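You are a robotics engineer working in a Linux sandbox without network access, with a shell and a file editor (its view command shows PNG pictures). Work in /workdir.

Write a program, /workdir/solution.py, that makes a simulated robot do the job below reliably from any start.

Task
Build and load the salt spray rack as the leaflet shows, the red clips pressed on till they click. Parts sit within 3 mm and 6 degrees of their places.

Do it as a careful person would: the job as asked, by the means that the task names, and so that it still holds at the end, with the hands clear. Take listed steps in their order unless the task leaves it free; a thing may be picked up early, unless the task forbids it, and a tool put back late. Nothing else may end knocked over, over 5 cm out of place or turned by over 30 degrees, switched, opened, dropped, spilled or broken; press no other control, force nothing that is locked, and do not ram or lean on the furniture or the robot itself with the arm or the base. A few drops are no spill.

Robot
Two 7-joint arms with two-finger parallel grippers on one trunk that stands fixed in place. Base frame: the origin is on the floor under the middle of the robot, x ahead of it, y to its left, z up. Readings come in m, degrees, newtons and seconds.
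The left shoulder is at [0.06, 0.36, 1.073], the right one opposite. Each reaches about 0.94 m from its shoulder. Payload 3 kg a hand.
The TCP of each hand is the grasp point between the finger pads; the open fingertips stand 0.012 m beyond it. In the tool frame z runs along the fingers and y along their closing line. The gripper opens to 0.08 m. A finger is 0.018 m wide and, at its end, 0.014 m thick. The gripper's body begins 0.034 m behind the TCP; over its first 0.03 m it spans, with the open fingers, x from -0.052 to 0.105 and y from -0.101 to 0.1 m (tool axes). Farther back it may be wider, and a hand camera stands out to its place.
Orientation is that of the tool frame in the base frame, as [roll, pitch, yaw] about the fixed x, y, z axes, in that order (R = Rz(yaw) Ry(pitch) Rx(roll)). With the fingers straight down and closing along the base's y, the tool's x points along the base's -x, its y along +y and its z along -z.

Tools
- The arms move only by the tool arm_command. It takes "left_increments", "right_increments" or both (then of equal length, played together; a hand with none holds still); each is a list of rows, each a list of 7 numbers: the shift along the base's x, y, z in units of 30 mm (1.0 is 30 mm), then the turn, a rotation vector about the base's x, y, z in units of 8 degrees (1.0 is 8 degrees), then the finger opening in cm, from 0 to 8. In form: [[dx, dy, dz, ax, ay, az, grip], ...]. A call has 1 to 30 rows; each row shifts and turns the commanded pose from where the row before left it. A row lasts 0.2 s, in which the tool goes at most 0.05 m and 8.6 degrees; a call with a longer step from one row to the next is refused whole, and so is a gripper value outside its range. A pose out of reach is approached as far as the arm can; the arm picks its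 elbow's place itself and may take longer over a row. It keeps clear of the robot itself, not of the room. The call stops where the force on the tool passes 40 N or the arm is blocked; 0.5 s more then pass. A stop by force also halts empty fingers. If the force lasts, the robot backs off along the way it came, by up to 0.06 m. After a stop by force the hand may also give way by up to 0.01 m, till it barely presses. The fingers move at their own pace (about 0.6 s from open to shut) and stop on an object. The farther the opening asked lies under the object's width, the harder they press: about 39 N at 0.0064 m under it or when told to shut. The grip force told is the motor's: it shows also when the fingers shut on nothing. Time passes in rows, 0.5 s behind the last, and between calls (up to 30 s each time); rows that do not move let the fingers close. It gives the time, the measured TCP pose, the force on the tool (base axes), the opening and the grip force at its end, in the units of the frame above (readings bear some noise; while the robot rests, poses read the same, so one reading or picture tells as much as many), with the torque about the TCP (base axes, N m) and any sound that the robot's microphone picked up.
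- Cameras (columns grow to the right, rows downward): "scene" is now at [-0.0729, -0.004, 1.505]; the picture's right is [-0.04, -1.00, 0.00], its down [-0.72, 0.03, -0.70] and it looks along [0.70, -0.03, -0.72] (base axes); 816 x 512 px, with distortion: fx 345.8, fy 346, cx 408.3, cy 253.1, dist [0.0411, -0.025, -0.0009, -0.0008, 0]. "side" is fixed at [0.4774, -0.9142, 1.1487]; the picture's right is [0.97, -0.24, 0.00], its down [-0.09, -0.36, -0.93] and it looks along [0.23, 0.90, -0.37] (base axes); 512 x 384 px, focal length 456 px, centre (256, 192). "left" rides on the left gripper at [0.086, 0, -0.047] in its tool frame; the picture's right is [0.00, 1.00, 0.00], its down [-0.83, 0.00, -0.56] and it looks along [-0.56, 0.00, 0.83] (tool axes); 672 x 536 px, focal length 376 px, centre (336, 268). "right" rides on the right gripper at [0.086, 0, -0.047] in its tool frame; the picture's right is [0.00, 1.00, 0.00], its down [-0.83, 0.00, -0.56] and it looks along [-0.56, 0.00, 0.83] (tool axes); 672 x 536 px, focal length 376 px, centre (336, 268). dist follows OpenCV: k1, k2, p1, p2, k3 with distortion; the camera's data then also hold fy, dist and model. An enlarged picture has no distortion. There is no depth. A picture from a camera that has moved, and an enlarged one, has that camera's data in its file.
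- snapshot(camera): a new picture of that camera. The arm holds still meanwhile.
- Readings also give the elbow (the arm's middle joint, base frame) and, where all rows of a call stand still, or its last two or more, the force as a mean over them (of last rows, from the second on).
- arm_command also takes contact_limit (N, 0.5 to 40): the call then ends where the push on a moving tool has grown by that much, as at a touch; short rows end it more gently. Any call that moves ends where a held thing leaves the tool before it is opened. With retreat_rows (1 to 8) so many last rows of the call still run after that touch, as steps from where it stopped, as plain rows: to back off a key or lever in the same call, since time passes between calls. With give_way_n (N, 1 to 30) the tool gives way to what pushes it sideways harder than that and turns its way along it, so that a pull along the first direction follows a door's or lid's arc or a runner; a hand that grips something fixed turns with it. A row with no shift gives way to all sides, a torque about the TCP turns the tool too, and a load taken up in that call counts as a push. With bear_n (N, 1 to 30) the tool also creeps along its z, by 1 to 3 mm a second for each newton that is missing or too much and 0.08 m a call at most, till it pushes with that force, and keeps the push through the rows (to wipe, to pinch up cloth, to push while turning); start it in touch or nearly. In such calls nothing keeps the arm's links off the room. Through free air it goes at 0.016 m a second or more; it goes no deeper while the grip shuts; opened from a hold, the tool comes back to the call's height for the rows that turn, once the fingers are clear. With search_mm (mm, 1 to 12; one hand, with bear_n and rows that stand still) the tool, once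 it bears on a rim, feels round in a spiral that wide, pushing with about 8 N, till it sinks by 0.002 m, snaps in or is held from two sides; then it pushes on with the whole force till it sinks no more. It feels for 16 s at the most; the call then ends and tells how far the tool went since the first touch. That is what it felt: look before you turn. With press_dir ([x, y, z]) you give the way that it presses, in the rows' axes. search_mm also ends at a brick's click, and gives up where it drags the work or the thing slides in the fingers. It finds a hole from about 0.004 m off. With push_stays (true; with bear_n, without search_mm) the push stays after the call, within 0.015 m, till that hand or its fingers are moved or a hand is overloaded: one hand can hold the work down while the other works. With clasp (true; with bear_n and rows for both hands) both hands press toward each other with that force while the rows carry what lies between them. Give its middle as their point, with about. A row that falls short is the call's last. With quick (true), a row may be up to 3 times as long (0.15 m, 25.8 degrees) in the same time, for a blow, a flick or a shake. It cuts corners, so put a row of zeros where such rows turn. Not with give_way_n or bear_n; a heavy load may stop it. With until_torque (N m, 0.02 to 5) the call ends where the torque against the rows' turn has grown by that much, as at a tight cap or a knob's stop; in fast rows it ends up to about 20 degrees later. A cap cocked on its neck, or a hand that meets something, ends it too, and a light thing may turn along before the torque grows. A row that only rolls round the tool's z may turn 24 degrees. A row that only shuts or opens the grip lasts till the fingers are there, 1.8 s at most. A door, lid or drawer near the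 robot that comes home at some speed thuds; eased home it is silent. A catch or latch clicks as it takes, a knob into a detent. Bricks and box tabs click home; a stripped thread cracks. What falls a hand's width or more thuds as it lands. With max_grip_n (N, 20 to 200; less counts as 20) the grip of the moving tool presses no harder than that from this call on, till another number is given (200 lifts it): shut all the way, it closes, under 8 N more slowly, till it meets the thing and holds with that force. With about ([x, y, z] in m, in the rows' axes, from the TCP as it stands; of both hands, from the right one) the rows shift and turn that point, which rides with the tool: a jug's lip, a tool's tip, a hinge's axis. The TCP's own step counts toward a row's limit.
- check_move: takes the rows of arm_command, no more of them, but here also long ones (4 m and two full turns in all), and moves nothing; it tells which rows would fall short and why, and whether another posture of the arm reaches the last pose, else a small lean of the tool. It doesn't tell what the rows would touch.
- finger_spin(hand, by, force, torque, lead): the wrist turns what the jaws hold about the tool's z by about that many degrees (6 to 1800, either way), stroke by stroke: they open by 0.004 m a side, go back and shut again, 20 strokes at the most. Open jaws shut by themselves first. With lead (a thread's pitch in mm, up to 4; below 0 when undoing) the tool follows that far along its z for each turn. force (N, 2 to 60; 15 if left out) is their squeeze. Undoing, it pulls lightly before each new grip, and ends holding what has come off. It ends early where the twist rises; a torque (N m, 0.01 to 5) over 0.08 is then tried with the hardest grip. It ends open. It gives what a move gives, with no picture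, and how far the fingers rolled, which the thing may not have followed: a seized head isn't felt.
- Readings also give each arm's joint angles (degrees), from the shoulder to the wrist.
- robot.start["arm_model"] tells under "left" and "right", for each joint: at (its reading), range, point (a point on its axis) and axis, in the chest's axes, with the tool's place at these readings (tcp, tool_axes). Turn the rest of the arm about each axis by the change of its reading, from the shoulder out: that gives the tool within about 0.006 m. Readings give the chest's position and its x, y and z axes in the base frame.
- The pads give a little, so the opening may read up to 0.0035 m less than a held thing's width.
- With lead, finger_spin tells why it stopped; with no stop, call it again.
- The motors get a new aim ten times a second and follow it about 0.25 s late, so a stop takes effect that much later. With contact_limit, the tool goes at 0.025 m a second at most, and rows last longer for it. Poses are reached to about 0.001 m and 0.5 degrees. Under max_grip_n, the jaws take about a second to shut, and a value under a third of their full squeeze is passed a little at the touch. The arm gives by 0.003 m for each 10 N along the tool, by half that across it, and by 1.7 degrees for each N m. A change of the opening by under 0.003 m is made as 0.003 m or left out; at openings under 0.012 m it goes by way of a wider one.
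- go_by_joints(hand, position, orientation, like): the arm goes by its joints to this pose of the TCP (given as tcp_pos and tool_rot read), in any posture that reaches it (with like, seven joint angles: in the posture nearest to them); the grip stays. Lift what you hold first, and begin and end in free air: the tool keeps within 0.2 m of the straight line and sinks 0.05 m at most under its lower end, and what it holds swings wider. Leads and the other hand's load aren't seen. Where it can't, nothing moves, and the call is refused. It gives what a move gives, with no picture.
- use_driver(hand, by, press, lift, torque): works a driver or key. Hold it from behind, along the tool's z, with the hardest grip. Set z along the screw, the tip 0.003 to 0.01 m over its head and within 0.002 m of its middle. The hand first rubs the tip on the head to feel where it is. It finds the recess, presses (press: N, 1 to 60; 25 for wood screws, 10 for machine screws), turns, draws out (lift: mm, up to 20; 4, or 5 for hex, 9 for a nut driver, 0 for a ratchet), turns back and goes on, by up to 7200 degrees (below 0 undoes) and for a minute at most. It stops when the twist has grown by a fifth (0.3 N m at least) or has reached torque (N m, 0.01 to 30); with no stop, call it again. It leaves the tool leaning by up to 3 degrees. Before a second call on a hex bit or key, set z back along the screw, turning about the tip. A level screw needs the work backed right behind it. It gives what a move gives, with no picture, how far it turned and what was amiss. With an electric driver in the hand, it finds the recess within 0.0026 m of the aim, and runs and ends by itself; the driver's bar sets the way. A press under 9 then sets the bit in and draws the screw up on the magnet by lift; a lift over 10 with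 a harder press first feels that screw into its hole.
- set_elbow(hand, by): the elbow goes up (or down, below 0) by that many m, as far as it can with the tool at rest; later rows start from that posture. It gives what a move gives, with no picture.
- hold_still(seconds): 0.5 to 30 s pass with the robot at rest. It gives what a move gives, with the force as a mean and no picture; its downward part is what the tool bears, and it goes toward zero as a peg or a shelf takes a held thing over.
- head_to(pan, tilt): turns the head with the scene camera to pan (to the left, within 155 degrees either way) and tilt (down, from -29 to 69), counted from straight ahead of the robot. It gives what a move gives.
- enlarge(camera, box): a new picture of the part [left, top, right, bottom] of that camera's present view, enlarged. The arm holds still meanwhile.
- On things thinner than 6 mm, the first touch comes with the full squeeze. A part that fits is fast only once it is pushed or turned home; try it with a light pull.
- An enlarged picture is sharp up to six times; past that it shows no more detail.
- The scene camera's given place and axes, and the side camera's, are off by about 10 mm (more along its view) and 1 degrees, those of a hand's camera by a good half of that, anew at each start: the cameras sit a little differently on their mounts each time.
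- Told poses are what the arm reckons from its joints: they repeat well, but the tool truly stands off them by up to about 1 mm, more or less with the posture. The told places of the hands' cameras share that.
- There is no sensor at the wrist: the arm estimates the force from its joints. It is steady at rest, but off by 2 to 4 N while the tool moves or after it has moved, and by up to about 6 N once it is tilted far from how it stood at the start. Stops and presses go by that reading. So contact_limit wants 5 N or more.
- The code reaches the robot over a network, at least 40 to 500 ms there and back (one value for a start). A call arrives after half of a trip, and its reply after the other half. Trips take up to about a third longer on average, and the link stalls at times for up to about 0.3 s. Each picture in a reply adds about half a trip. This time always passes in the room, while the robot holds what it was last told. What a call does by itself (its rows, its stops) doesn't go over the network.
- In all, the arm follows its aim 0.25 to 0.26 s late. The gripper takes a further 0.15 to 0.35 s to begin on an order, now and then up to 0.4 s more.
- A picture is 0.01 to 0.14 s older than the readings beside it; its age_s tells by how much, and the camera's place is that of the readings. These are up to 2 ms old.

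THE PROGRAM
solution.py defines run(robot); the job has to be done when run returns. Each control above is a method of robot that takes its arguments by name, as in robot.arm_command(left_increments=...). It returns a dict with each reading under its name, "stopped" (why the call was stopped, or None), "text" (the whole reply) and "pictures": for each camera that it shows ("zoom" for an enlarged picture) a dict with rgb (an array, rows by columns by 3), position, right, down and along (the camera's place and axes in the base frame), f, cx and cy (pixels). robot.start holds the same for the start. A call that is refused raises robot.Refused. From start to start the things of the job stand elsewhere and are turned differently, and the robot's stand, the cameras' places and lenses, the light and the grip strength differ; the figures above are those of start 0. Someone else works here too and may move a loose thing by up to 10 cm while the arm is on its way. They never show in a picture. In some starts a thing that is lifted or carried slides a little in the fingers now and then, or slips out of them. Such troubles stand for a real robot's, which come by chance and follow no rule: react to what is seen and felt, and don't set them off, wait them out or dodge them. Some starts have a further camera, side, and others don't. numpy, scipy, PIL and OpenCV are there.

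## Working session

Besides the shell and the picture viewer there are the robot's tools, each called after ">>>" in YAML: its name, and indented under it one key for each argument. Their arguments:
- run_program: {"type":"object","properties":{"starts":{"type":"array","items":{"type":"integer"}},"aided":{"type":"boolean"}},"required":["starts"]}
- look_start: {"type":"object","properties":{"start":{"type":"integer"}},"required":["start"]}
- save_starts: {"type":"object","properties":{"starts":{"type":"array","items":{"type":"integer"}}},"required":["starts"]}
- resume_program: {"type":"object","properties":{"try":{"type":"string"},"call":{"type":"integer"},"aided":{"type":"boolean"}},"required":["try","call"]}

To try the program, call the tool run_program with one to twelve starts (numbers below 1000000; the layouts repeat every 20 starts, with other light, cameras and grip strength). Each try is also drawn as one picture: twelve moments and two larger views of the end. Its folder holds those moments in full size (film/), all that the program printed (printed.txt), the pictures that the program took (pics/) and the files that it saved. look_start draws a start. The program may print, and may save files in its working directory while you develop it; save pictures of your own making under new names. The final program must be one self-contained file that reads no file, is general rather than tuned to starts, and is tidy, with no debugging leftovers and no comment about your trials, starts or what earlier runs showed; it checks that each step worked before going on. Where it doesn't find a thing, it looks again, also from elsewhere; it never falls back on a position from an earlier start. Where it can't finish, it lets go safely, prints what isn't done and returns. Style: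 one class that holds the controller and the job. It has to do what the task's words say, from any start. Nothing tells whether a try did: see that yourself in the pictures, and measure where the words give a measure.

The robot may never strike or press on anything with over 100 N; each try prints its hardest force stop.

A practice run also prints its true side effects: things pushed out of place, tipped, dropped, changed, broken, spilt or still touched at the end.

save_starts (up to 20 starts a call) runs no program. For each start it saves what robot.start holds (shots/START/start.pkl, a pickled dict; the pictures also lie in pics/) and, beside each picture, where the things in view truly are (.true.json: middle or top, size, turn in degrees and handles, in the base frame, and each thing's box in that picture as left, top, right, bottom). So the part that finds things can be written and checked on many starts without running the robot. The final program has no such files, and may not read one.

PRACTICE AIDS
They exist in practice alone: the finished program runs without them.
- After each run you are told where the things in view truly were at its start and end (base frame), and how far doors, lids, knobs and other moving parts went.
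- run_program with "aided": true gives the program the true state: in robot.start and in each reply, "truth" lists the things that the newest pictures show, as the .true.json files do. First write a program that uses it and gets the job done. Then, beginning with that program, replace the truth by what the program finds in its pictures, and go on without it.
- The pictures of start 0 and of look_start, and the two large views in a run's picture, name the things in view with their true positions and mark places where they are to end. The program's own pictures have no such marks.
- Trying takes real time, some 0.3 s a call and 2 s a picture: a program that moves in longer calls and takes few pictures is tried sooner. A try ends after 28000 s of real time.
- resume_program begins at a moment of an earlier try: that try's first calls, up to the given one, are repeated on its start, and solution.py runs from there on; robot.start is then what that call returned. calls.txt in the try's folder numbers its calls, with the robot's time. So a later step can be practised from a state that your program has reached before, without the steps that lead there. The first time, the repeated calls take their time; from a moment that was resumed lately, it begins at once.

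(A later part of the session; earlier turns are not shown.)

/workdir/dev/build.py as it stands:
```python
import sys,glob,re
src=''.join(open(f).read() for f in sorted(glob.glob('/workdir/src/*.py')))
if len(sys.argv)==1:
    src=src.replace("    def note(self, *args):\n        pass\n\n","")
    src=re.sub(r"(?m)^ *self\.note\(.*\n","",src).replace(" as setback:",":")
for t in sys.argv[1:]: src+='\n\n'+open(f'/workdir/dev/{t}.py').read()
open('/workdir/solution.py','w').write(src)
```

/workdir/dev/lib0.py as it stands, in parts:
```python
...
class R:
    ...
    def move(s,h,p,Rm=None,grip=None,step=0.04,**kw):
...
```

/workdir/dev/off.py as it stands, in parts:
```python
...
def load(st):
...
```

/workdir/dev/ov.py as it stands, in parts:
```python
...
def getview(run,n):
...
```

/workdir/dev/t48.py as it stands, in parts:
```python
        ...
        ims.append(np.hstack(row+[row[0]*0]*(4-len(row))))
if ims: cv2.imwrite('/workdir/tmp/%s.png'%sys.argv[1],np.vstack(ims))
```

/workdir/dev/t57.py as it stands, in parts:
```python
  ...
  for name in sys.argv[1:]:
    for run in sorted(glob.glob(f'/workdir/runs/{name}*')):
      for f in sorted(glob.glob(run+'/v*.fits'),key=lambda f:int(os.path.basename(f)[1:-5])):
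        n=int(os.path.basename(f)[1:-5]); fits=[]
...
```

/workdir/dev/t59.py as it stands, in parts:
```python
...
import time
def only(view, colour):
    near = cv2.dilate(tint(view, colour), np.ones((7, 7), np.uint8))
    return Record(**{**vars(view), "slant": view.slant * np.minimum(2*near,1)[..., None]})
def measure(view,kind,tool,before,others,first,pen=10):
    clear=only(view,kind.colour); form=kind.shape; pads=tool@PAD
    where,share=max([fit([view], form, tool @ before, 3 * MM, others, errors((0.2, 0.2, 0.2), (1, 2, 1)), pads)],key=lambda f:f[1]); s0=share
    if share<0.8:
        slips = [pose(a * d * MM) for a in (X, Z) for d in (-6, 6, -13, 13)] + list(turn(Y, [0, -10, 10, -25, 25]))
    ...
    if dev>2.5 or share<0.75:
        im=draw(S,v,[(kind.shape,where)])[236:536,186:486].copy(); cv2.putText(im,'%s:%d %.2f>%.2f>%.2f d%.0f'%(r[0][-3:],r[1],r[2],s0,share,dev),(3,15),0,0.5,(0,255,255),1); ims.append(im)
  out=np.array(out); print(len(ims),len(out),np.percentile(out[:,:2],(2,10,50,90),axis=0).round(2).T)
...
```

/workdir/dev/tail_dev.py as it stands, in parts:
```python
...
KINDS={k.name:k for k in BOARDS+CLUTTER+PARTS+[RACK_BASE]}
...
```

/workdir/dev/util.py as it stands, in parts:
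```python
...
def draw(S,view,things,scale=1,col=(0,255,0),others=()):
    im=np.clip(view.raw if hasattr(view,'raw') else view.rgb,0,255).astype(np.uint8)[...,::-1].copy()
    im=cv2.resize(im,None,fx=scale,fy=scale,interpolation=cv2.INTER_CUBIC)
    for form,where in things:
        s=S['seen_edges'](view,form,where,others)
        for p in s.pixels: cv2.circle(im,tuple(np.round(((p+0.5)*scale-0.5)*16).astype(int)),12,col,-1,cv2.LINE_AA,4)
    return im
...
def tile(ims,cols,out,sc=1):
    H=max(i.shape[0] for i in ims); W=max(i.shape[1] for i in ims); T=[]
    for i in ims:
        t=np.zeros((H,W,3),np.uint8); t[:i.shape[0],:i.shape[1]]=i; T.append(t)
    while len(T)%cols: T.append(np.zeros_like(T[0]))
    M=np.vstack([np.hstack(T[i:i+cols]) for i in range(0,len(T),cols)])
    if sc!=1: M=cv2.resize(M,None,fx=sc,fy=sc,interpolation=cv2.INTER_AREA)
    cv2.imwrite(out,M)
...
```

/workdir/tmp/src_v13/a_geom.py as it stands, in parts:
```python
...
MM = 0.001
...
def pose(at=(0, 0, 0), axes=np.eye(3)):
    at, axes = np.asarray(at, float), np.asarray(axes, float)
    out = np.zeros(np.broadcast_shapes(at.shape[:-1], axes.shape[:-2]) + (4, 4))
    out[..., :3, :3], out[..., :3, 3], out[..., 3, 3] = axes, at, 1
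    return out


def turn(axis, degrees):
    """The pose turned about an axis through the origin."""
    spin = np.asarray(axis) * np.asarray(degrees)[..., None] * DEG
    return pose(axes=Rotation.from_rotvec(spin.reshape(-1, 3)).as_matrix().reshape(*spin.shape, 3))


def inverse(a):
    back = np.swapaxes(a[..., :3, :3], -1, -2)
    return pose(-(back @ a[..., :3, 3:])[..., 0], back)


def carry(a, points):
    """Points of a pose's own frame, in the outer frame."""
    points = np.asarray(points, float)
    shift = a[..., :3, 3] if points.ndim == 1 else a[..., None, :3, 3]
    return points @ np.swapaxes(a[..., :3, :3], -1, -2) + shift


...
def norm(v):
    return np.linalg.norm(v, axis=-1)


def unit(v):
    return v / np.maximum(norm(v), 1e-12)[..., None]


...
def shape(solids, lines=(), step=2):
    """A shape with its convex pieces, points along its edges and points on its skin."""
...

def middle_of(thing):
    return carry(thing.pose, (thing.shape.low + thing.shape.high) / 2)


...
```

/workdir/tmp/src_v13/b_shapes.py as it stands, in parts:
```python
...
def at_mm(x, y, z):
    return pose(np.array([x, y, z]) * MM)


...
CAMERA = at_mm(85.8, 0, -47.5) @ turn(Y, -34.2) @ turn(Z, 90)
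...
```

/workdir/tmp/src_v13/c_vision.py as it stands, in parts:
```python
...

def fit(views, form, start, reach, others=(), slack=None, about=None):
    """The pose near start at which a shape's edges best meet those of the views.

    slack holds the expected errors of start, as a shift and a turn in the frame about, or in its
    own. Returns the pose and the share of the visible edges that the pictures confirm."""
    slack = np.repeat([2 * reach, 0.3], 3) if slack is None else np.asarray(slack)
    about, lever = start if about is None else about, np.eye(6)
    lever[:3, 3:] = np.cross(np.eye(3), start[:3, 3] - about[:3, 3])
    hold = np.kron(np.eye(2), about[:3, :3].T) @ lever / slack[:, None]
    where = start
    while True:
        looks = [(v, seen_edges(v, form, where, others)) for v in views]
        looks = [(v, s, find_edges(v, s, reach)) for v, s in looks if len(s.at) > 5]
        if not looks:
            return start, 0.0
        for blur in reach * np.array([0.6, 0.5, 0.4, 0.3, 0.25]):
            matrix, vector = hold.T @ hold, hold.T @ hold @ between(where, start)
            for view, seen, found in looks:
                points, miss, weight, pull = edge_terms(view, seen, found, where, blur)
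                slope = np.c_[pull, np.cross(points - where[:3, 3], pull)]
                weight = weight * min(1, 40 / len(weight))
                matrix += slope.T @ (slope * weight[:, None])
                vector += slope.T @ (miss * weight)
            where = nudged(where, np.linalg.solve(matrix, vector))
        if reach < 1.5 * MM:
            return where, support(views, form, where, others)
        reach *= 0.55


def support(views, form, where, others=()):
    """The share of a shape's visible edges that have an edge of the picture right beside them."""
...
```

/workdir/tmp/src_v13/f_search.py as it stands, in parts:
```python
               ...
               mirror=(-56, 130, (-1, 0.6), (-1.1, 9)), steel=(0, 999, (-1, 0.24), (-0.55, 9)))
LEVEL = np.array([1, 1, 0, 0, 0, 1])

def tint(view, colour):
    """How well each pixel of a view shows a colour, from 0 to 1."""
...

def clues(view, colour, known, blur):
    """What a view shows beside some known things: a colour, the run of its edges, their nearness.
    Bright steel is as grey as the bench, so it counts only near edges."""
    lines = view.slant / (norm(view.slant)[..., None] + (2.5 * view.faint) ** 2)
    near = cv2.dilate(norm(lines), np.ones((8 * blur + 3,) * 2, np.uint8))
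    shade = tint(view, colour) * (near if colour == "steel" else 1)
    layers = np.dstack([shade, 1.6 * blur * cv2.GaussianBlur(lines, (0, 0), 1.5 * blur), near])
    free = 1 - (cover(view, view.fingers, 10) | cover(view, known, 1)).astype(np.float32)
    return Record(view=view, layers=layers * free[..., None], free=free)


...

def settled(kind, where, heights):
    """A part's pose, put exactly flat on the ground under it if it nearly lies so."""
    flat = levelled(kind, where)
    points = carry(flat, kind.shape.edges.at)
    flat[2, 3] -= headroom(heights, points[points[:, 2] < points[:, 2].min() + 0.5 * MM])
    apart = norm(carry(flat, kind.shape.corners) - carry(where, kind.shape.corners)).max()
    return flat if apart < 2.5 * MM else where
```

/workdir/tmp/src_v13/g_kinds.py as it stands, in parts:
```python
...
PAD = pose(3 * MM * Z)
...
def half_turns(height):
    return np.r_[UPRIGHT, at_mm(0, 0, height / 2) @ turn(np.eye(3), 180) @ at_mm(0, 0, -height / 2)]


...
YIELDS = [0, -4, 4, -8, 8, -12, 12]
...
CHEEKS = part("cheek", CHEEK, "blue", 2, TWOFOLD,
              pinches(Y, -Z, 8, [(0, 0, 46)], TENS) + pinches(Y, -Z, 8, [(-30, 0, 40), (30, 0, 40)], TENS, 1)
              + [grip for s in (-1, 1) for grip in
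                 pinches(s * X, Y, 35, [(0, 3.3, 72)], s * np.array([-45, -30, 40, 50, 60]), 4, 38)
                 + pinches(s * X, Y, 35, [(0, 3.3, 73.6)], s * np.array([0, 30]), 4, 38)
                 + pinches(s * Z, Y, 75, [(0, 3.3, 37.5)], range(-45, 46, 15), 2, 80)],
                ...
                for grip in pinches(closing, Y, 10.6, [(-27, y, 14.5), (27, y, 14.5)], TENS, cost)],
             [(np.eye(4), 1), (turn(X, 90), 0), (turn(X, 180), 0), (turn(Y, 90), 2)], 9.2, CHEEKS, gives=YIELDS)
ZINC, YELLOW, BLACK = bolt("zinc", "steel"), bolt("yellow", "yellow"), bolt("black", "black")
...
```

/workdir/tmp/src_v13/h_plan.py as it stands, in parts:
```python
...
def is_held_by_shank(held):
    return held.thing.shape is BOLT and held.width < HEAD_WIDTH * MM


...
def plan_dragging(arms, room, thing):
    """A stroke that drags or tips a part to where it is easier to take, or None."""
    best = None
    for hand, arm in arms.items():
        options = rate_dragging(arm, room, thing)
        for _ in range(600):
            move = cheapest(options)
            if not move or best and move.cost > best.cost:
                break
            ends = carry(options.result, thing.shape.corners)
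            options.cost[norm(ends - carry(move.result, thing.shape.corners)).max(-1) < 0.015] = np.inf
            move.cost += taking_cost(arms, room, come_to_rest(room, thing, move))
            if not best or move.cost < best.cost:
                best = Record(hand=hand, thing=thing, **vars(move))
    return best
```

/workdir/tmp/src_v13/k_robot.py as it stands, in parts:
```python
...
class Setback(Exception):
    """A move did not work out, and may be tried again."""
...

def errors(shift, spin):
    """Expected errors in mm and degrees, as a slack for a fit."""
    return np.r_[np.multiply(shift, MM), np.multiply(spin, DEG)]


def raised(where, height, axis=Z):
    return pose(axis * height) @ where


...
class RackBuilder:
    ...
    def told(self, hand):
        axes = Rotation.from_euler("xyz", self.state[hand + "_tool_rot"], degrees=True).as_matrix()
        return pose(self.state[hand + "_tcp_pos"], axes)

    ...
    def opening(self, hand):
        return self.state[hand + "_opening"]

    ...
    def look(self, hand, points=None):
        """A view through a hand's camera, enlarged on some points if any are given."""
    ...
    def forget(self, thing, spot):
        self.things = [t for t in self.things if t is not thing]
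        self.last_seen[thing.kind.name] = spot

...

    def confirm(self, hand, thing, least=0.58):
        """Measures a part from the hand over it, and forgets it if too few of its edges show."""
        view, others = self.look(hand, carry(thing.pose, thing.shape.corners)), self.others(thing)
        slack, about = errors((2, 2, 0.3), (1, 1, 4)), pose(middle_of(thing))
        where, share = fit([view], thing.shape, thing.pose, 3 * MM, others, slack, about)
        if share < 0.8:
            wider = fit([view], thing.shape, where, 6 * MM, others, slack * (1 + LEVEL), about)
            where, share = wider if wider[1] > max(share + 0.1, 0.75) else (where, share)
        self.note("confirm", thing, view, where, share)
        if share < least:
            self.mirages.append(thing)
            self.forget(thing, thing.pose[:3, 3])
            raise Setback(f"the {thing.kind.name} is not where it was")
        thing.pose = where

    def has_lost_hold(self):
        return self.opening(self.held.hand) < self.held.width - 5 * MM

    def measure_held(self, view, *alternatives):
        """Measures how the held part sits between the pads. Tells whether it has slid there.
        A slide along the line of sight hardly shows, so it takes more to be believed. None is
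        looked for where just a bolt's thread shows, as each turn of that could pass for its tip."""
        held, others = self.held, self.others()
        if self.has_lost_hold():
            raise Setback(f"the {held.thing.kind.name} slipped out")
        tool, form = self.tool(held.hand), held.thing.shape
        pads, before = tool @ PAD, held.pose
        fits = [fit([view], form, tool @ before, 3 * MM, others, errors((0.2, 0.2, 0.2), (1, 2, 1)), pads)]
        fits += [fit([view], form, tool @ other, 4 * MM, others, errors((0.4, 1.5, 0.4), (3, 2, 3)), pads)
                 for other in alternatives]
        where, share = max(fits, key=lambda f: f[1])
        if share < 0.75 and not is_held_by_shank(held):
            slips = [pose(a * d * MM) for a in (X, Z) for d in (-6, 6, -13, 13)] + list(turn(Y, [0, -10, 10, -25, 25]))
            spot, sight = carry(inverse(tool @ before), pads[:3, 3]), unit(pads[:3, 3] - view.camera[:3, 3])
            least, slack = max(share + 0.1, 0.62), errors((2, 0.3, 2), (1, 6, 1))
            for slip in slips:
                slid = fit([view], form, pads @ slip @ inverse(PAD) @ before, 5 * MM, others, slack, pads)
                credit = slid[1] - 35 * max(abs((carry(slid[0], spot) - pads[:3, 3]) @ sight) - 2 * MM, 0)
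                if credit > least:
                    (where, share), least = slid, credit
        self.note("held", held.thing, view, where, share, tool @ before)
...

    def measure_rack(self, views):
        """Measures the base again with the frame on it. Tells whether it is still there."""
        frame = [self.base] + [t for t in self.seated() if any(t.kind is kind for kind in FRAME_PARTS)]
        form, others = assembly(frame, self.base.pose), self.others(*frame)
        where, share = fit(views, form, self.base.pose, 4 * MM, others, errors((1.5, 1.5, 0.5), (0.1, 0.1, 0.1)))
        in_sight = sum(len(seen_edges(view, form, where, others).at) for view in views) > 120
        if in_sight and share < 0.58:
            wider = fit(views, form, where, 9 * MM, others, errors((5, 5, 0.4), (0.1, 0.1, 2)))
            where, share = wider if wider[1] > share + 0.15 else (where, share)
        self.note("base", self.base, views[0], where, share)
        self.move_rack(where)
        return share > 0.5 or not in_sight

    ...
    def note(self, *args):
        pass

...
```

View /workdir/tmp/b.png

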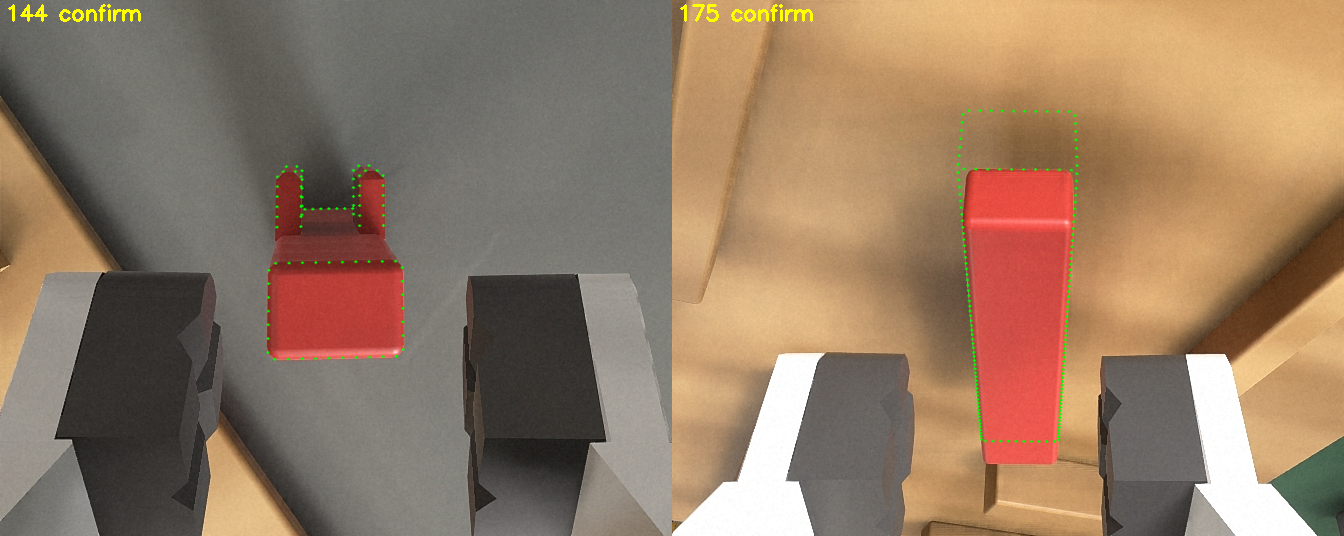

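View /workdir/tmp/a.png

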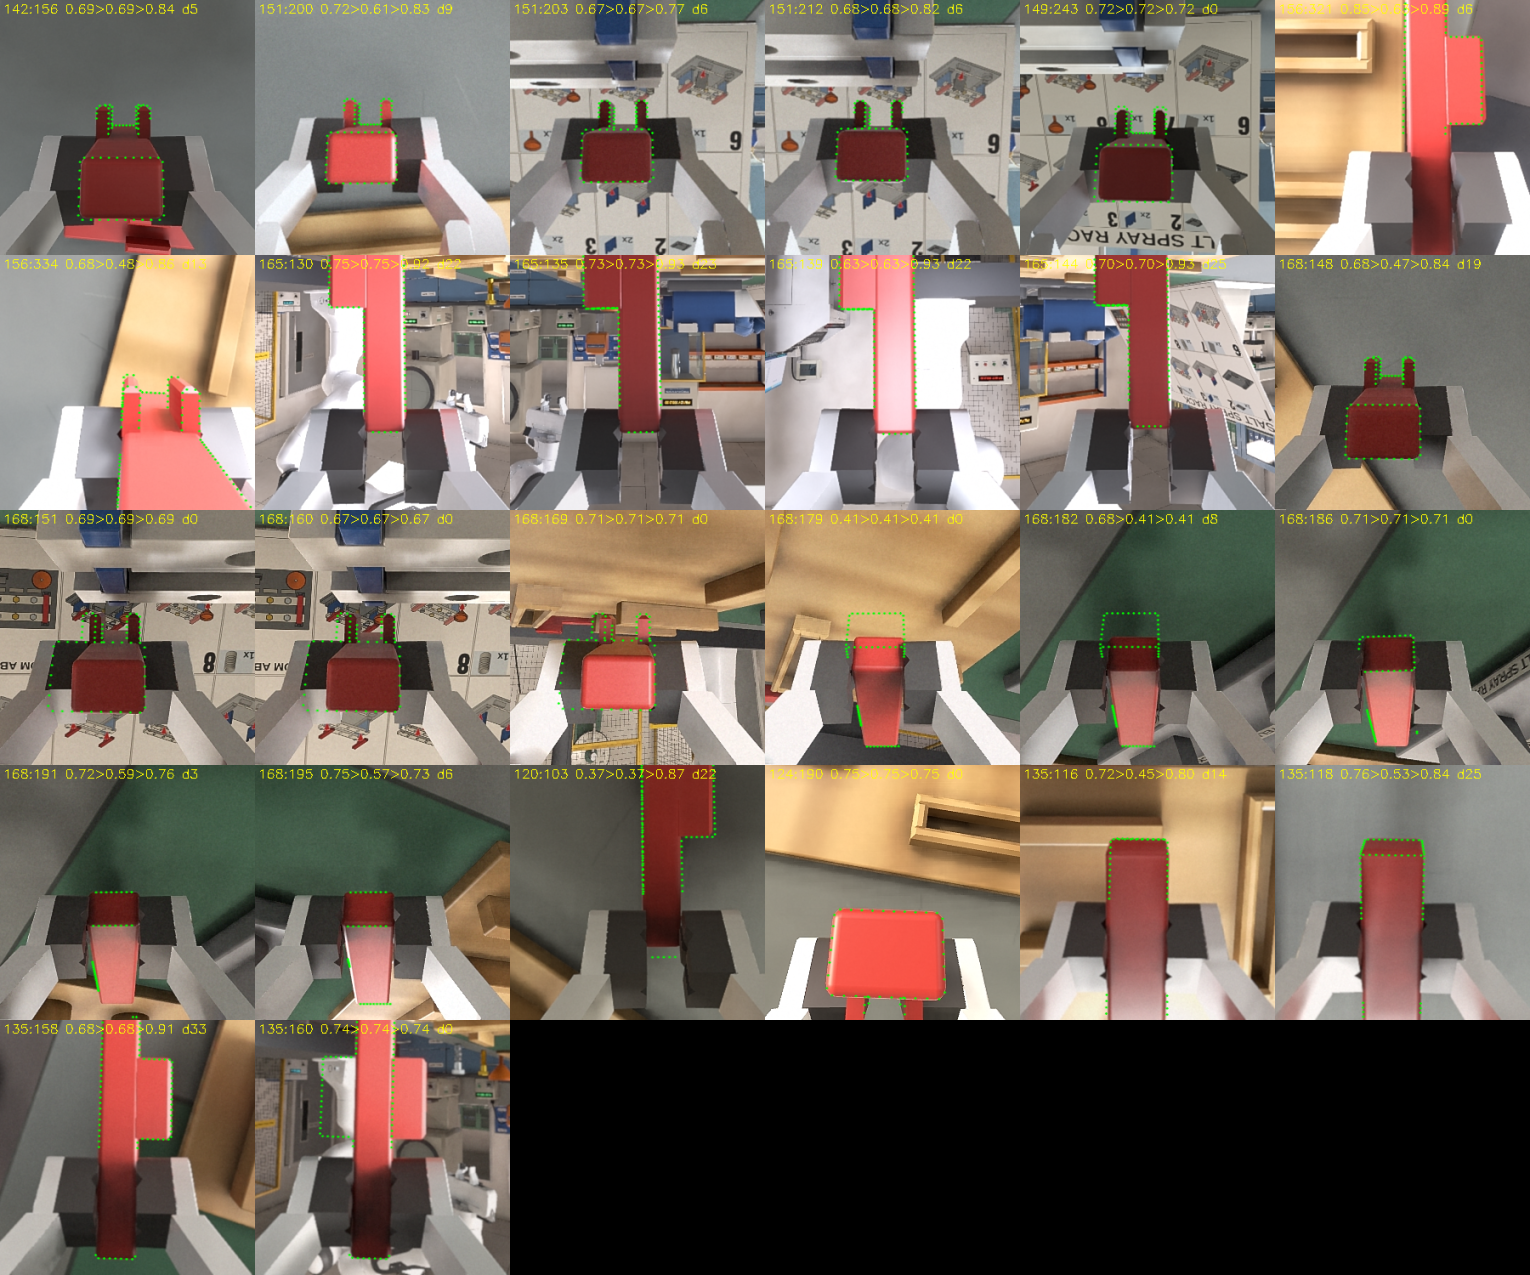

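```bash
cd /workdir; cat > dev/ed.py <<'EOF'
def edit(p,*pairs):
    p='/workdir/'+p; s=open(p).read()
    for old,new in pairs:
        assert s.count(old)==1,(p,old,s.count(old)); s=s.replace(old,new)
    open(p,'w').write(s)
def between_(p,a,b):
    s=open('/workdir/'+p).read(); i=s.index(a); return s[i:s.index(b,i)]
EOF
cd dev; python - <<'EOF'
from ed import *
edit('src/f_search.py',('''LEVEL = np.array''','''VIVID = ("red", "orange", "blue")
LEVEL = np.array'''),('''def clues(view''','''def only(view, colour):
    """A view with just the edges that touch a colour."""
    near = cv2.dilate(tint(view, colour), np.ones((7, 7), np.uint8))
    return Record(**{**vars(view), "slant": view.slant * np.minimum(2 * near, 1)[..., None]})


def clues(view'''),('''def settled(''','''def spread(form, a, b):
    """How far a shape's corners lie apart in two poses, at the most."""
    return norm(carry(a, form.corners) - carry(b, form.corners)).max(-1)


def settled('''),('''    apart = norm(carry(flat, kind.shape.corners) - carry(where, kind.shape.corners)).max()
    return flat if apart < 2.5 * MM else where''','''    return flat if spread(kind.shape, flat, where) < 2.5 * MM else where'''))
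edit('src/f_search.py',('''def spread(form, a, b):
    """How far a shape's corners lie apart in two poses, at the most."""
    return norm(carry(a, form.corners) - carry(b, form.corners)).max(-1)


''',''),('spread(kind.shape, flat','distance(kind.shape, flat'))
edit('src/a_geom.py',('''def middle_of(''','''def distance(form, a, b):
    """How far apart two poses put a shape's corners, at the most."""
    return norm(carry(a, form.corners) - carry(b, form.corners)).max(-1)


def middle_of('''))
edit('src/h_plan.py',('''            ends = carry(options.result, thing.shape.corners)
            options.cost[norm(ends - carry(move.result, thing.shape.corners)).max(-1) < 0.015] = np.inf
''','''            options.cost[distance(thing.shape, options.result, move.result) < 0.015] = np.inf
'''))
edit('src/g_kinds.py',('9.2, CHEEKS, gives=YIELDS)','''9.2, CHEEKS, gives=YIELDS,
             lookalikes=[half_turns(29)[1], *(at_mm(x, 0, 0) for x in (-21, -14, -7, 7, 14, 21))])'''))
old=between_('src/k_robot.py','    def confirm(','    def measure_rack(')
new='''    def confirm(self, hand, thing, least=0.58):
        """Measures a part from the hand over it, and forgets it if too few of its edges show."""
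        view, others = self.look(hand, carry(thing.pose, thing.shape.corners)), self.others(thing)
        slack, about, before = errors((2, 2, 0.3), (1, 1, 4)), pose(middle_of(thing)), thing.pose
        where, share = fit([view], thing.shape, before, 3 * MM, others, slack, about)
        if share < 0.8:
            fits = [fit([view], thing.shape, start, 6 * MM, others, slack * (1 + LEVEL), about)
                    for start in (where, *(before @ other for other in thing.kind.lookalikes))]
            where, share = max([(where, share)] + [f for f in fits if f[1] > max(share + 0.1, 0.75)],
                               key=lambda f: f[1])
        self.note("confirm", thing, view, where, share)
        if share < least:
            self.mirages.append(thing)
            self.forget(thing, before[:3, 3])
            raise Setback(f"the {thing.kind.name} is not where it was")
        thing.pose = where
        if distance(thing.shape, before, where) > 0.012:
            raise Setback(f"the {thing.kind.name} does not lie as was planned for")

    def has_lost_hold(self):
        return self.opening(self.held.hand) < self.held.width - 5 * MM

    def measure_held(self, view, *alternatives):
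        """Measures how the held part sits between the pads. Tells whether it has slid there. No long
        slide is looked for where just a bolt's thread shows, as each turn of that could pass for its tip."""
        held, others = self.held, self.others()
        if self.has_lost_hold():
            raise Setback(f"the {held.thing.kind.name} slipped out")
        tool, form = self.tool(held.hand), held.thing.shape
        pads, before = tool @ PAD, tool @ held.pose
        fits = [fit([view], form, before, 3 * MM, others, errors((0.2, 0.2, 0.2), (1, 2, 1)), pads)]
        fits += [fit([view], form, tool @ other, 4 * MM, others, errors((0.4, 1.5, 0.4), (3, 2, 3)), pads)
                 for other in alternatives]
        where, share = max(fits, key=lambda f: f[1])
        if share < 0.8 and not is_held_by_shank(held):
            where = after_slide(view, held.thing.kind, pads, before, where, others)
            share = support([view], form, where, others)
        self.note("held", held.thing, view, where, share, before)
        held.pose, held.share = inverse(tool) @ where, share
        view.fingers.append(Record(shape=form, pose=where))
        return distance(form, before, where) > 4 * MM

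'''
edit('src/k_robot.py',(old,new))
edit('src/f_search.py',('''def settled(''','''def after_slide(view, kind, pads, before, best, others):
    """The pose of a part that may have slid between some pads, if that fits clearly better than
    the best one so far. A slide along the line of sight hardly shows, so it takes more to be
    believed, above all where no vivid colour tells the part's edges from the fingers'."""
    clear, doubt = (only(view, kind.colour), 10) if kind.colour in VIVID else (view, 35)
    slips = [pose(a * d * MM) for a in (X, Z) for d in (-6, 6, -13, 13)] + list(turn(Y, [0, -10, 10, -25, 25]))
    starts = [pads @ slip @ inverse(pads) @ before for slip in slips] + [before @ other for other in kind.lookalikes]
    slid = np.array([fit([clear], kind.shape, start, 5 * MM, others, errors((2, 0.3, 2), (1, 6, 1)), pads)[0]
                     for start in starts])
    shares = np.array([[support([v], kind.shape, where, others) for v in (view, clear)] for where in (best, *slid)])
    shifts = carry(slid @ inverse(before), pads[:3, 3]) - pads[:3, 3]
    unseen = np.abs(shifts @ unit(pads[:3, 3] - view.camera[:3, 3]))
    credits = shares[1:].mean(1) - doubt * np.maximum(unseen - 2 * MM, 0)
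    return slid[credits.argmax()] if credits.max() > max(shares[0].mean() + 0.1, 0.62) else best


def settled('''))
old=between_('src/k_robot.py','def errors(','def raised(')
edit('src/k_robot.py',(old,''))
edit('src/c_vision.py',('def fit(',old+'def fit('))
EOF
cd ..; python dev/build.py tail_dev; cd dev; export OMP_NUM_THREADS=1; python -c "
from ck import *
print(np.round(half_turns(29)[1],4))"; cat > t60.py <<'EOF'
"""t60.py held|confirm RUNS: regression of close looks"""
from ck import *
what=sys.argv[1]; ims=[]; cnt=0
for name in sys.argv[3:]:
  for run in sorted(glob.glob(f'/workdir/runs/{name}*')):
    for f in sorted(glob.glob(run+'/v*.fits'),key=lambda f:int(os.path.basename(f)[1:-5])):
        n=int(os.path.basename(f)[1:-5]); fits=[]
        with open(f,'rb') as h:
            while True:
                try: fits.append(pickle.load(h))
                except EOFError: break
        for w,k,p in fits:
            if w!=what: continue
            v,d,things,_=getview(run,n); kind=KINDS[k]; form=kind.shape; tool=v.told@inverse(CAMERA); cnt+=1
            if w=='held':
                others=[t for t in things if t.kind is not kind or t.seat is not None]
                s=support([v],form,p,others)
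                if s>=0.8 or 'bolt' in k and norm((v.fingers[0].pose-v.fingers[1].pose)[:3,3])<0.014: continue
                before=tool@d['held']; where=after_slide(v,kind,tool@PAD,before,p,others)
            else:
                own=min([t for t in things if t.kind is kind],key=lambda t:distance(form,t.pose,p)); others=[t for t in things if t is not own]
                s=support([v],form,p,others)
                if s>=0.8: continue
                slack,about,before=errors((2,2,.3),(1,1,4)),pose(middle_of(own)),own.pose
                fs=[fit([v],form,before@o,6*MM,others,slack*(1+LEVEL),about) for o in kind.lookalikes]
                where=max([(p,s)]+[f for f in fs if f[1]>max(s+0.1,0.75)],key=lambda f:f[1])[0]
            dev=distance(form,where,p)/MM
            if dev>1:
                s2=support([v],form,where,others); print(run[-3:],n,k,'%.2f>%.2f d%.0f'%(s,s2,dev))
                im=draw(S,v,[(form,where)]); im=im[136:536,136:536].copy() if w=='held' else cv2.resize(im[:,68:604],(400,400)); cv2.putText(im,'%s:%d %.2f>%.2f d%.0f'%(run[-3:],n,s,s2,dev),(3,20),0,0.7,(0,255,255),2)
                if k!='clip' or w!='held': ims.append(im)
print(cnt)
if ims: tile(ims[:24],6,'/workdir/tmp/%s.png'%sys.argv[2],0.62)
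EOF
(timeout 560 python t60.py held a 036 037 040 031 > ../tmp/o1.txt 2>&1 &) ; timeout 560 python t60.py confirm b 036 037 040 031 030 029 > ../tmp/o2.txt 2>&1; sleep 30; cat ../tmp/o1.txt ../tmp/o2.txt
```

```text
[[ 1.     0.     0.     0.   ]
 [ 0.    -1.    -0.     0.   ]
 [ 0.     0.    -1.     0.029]
 [ 0.     0.     0.     1.   ]]
156 81 cheek 0.50>0.76 d14
168 175 clip 0.71>0.94 d12
130 384 clip 0.55>0.88 d26
135 112 clip 0.76>0.92 d16
135 154 clip 0.75>0.93 d33
135 165 clip 0.57>0.83 d33
694
```

```bash
sleep 20; cat /workdir/tmp/o1.txt; pgrep -f t60
```

```text
142 156 clip 0.69>0.84 d5
151 203 clip 0.67>0.77 d6
151 212 clip 0.68>0.82 d6
149 46 cheek 0.76>0.86 d3
149 49 cheek 0.76>0.88 d3
149 289 black bolt 0.78>0.89 d2
156 334 clip 0.68>0.86 d13
165 130 clip 0.75>0.92 d22
165 135 clip 0.73>0.93 d23
165 139 clip 0.63>0.93 d22
165 144 clip 0.70>0.93 d25
168 148 clip 0.68>0.84 d20
120 103 clip 0.37>0.87 d22
133 198 black bolt 0.79>0.91 d4
135 116 clip 0.72>0.80 d14
135 158 clip 0.68>0.91 d33
1057
```

View /workdir/tmp/b.png

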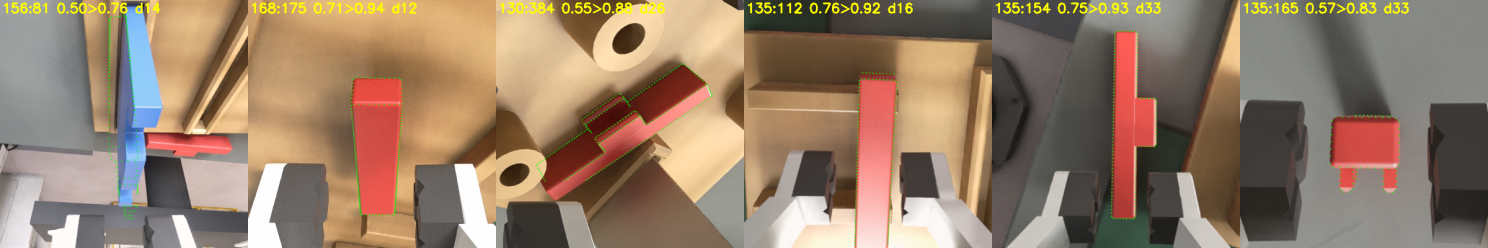

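```bash
cd /workdir; grep -n "TAKE\|PUT\|DRAG\|SETBACK\|confirm\|held" runs/040_start176/log.txt | sed 's/ j \[[^]]*\]//' | cut -c1-200 | awk 'NR<75' | grep -v "share 0.[89]"; cd dev; OMP_NUM_THREADS=1 python ov.py 040_start176 177 179 181 184
```

```text
42:TAKE right collector cost 10.1 lean 28 give 0 lift 0.7 open 49 at [ 0.747 -0.156  0.779]
49:  #45 123s arm_c r n=10  pos [0.7468, -0.1551, 0.8287] F [-0.6, 0.5, 1.1] op 0.0275 gf 0.1 | stopped in row 10 (right hand): the held thing left the tool; the commanded pose is now the measured one
50:SETBACK #45 the collector did not come up
72:TAKE right collector cost 9.5 lean 25 give 0 lift 0.0 open 40 at [ 0.765 -0.156  0.784]
82:PUT  park cost 7.6 lean 30 give 0 lift 0.0 open 40 at [ 0.775 -0.491  0.791]
91:TAKE right cheek cost 7.5 lean 40 give 0 lift 0.0 open 16 at [0.664 0.263 0.803]
101:PUT  seat cost 1.7 lean 40 give 0 lift 0.0 open 16 at [ 0.787 -0.135  0.809]
116:TAKE left cheek cost 0.7 lean 20 give 0 lift 0.0 open 16 at [0.688 0.332 0.808]
129:PUT  seat cost 0.4 lean 20 give 0 lift 0.0 open 16 at [0.816 0.034 0.815]
144:TAKE left bar cost 2.7 lean 20 give 0 lift 0.0 open 34 at [0.804 0.288 0.773]
154:PUT  seat cost 1.6 lean 20 give 0 lift 0.0 open 34 at [ 0.793 -0.023  0.833]
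171:DRAG l bar cost 44 [0.916 0.186 0.775] [-4. 81.  0.] l37
193:DRAG l bar cost 38 [0.905 0.376 0.768] [-24.  30.   0.] l20
209:TAKE left bar cost 32.5 lean 13 give 8 lift 3.3 open 38 at [0.864 0.42  0.759]
219:PUT  park cost 20.1 lean 12 give 0 lift 0.0 open 34 at [0.61  0.078 0.757]
228:TAKE right bar cost 7.9 lean 30 give 0 lift 0.0 open 34 at [0.611 0.057 0.756]
240:PUT  seat cost 4.9 lean 30 give 0 lift 0.0 open 34 at [ 0.845 -0.097  0.833]
241:  #174 430s arm_c r n=30  pos [0.7196, 0.0265, 0.8879] F [-0.6, -1.3, 1.1] op 0.0 gf 33.7 | stopped in row 12 (right hand): the held thing left the tool; the commanded pose is now the measured one
242:SETBACK #174 the hand was stopped on its way
254:TAKE right bar cost 9.7 lean 20 give 0 lift 0.0 open 34 at [ 0.623 -0.04   0.755]
258:   confirm bar share 0.30 moved [ 0.2 -0.7 -0. ] [-0.2  0.1  0.3]
259:SETBACK #184 the bar is not where it was
271:TAKE right bar cost 9.8 lean 20 give 0 lift 0.0 open 34 at [0.614 0.001 0.755]
281:PUT  seat cost 8.9 lean 20 give -4 lift 0.0 open 38 at [ 0.845 -0.075  0.833]
298:TAKE right clip cost 21.7 lean 40 give 0 lift 0.0 open 19 at [ 0.647 -0.115  0.756]
308:PUT  park cost 19.1 lean 52 give 0 lift 0.0 open 19 at [0.631 0.045 0.81 ]
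317:TAKE right clip cost 4.9 lean 50 give 0 lift 0.0 open 24 at [0.64  0.041 0.784]
327:PUT  seat cost 1.6 lean 41 give 0 lift 0.0 open 24 at [ 0.815 -0.136  0.838]
343:TAKE right clip cost 23.9 lean 41 give 0 lift 1.4 open 19 at [0.617 0.223 0.763]
353:PUT  park cost 16.7 lean 49 give 0 lift 0.0 open 19 at [0.714 0.114 0.811]
362:TAKE left clip cost 4.5 lean 50 give 0 lift 0.0 open 24 at [0.73  0.119 0.784]
374:PUT  seat cost 1.7 lean 40 give 0 lift 0.0 open 24 at [0.816 0.035 0.839]
390:TAKE right zinc bolt cost 5.3 lean 25 give 0 lift 0.0 open 26 at [ 0.619 -0.472  0.796]
401:   held zinc bolt share 0.74 moved [ 0.2 -0.4  0.1] [-0.7 -0.  -0.4]
402:PUT  seat cost 4.8 lean 25 give 0 lift 14.5 open 26 at [ 0.843 -0.     0.855]
419:TAKE right yellow bolt cost 2.7 lean 20 give 0 lift 0.0 open 26 at [ 0.716 -0.241  0.805]
```

```bash
cd /workdir; python dev/build.py >/dev/null; python dev/lint.py; python dev/build.py tail_dev; cp -r src tmp/src_v14; cat tmp/cfg.json
```

```text
long []
{}
```

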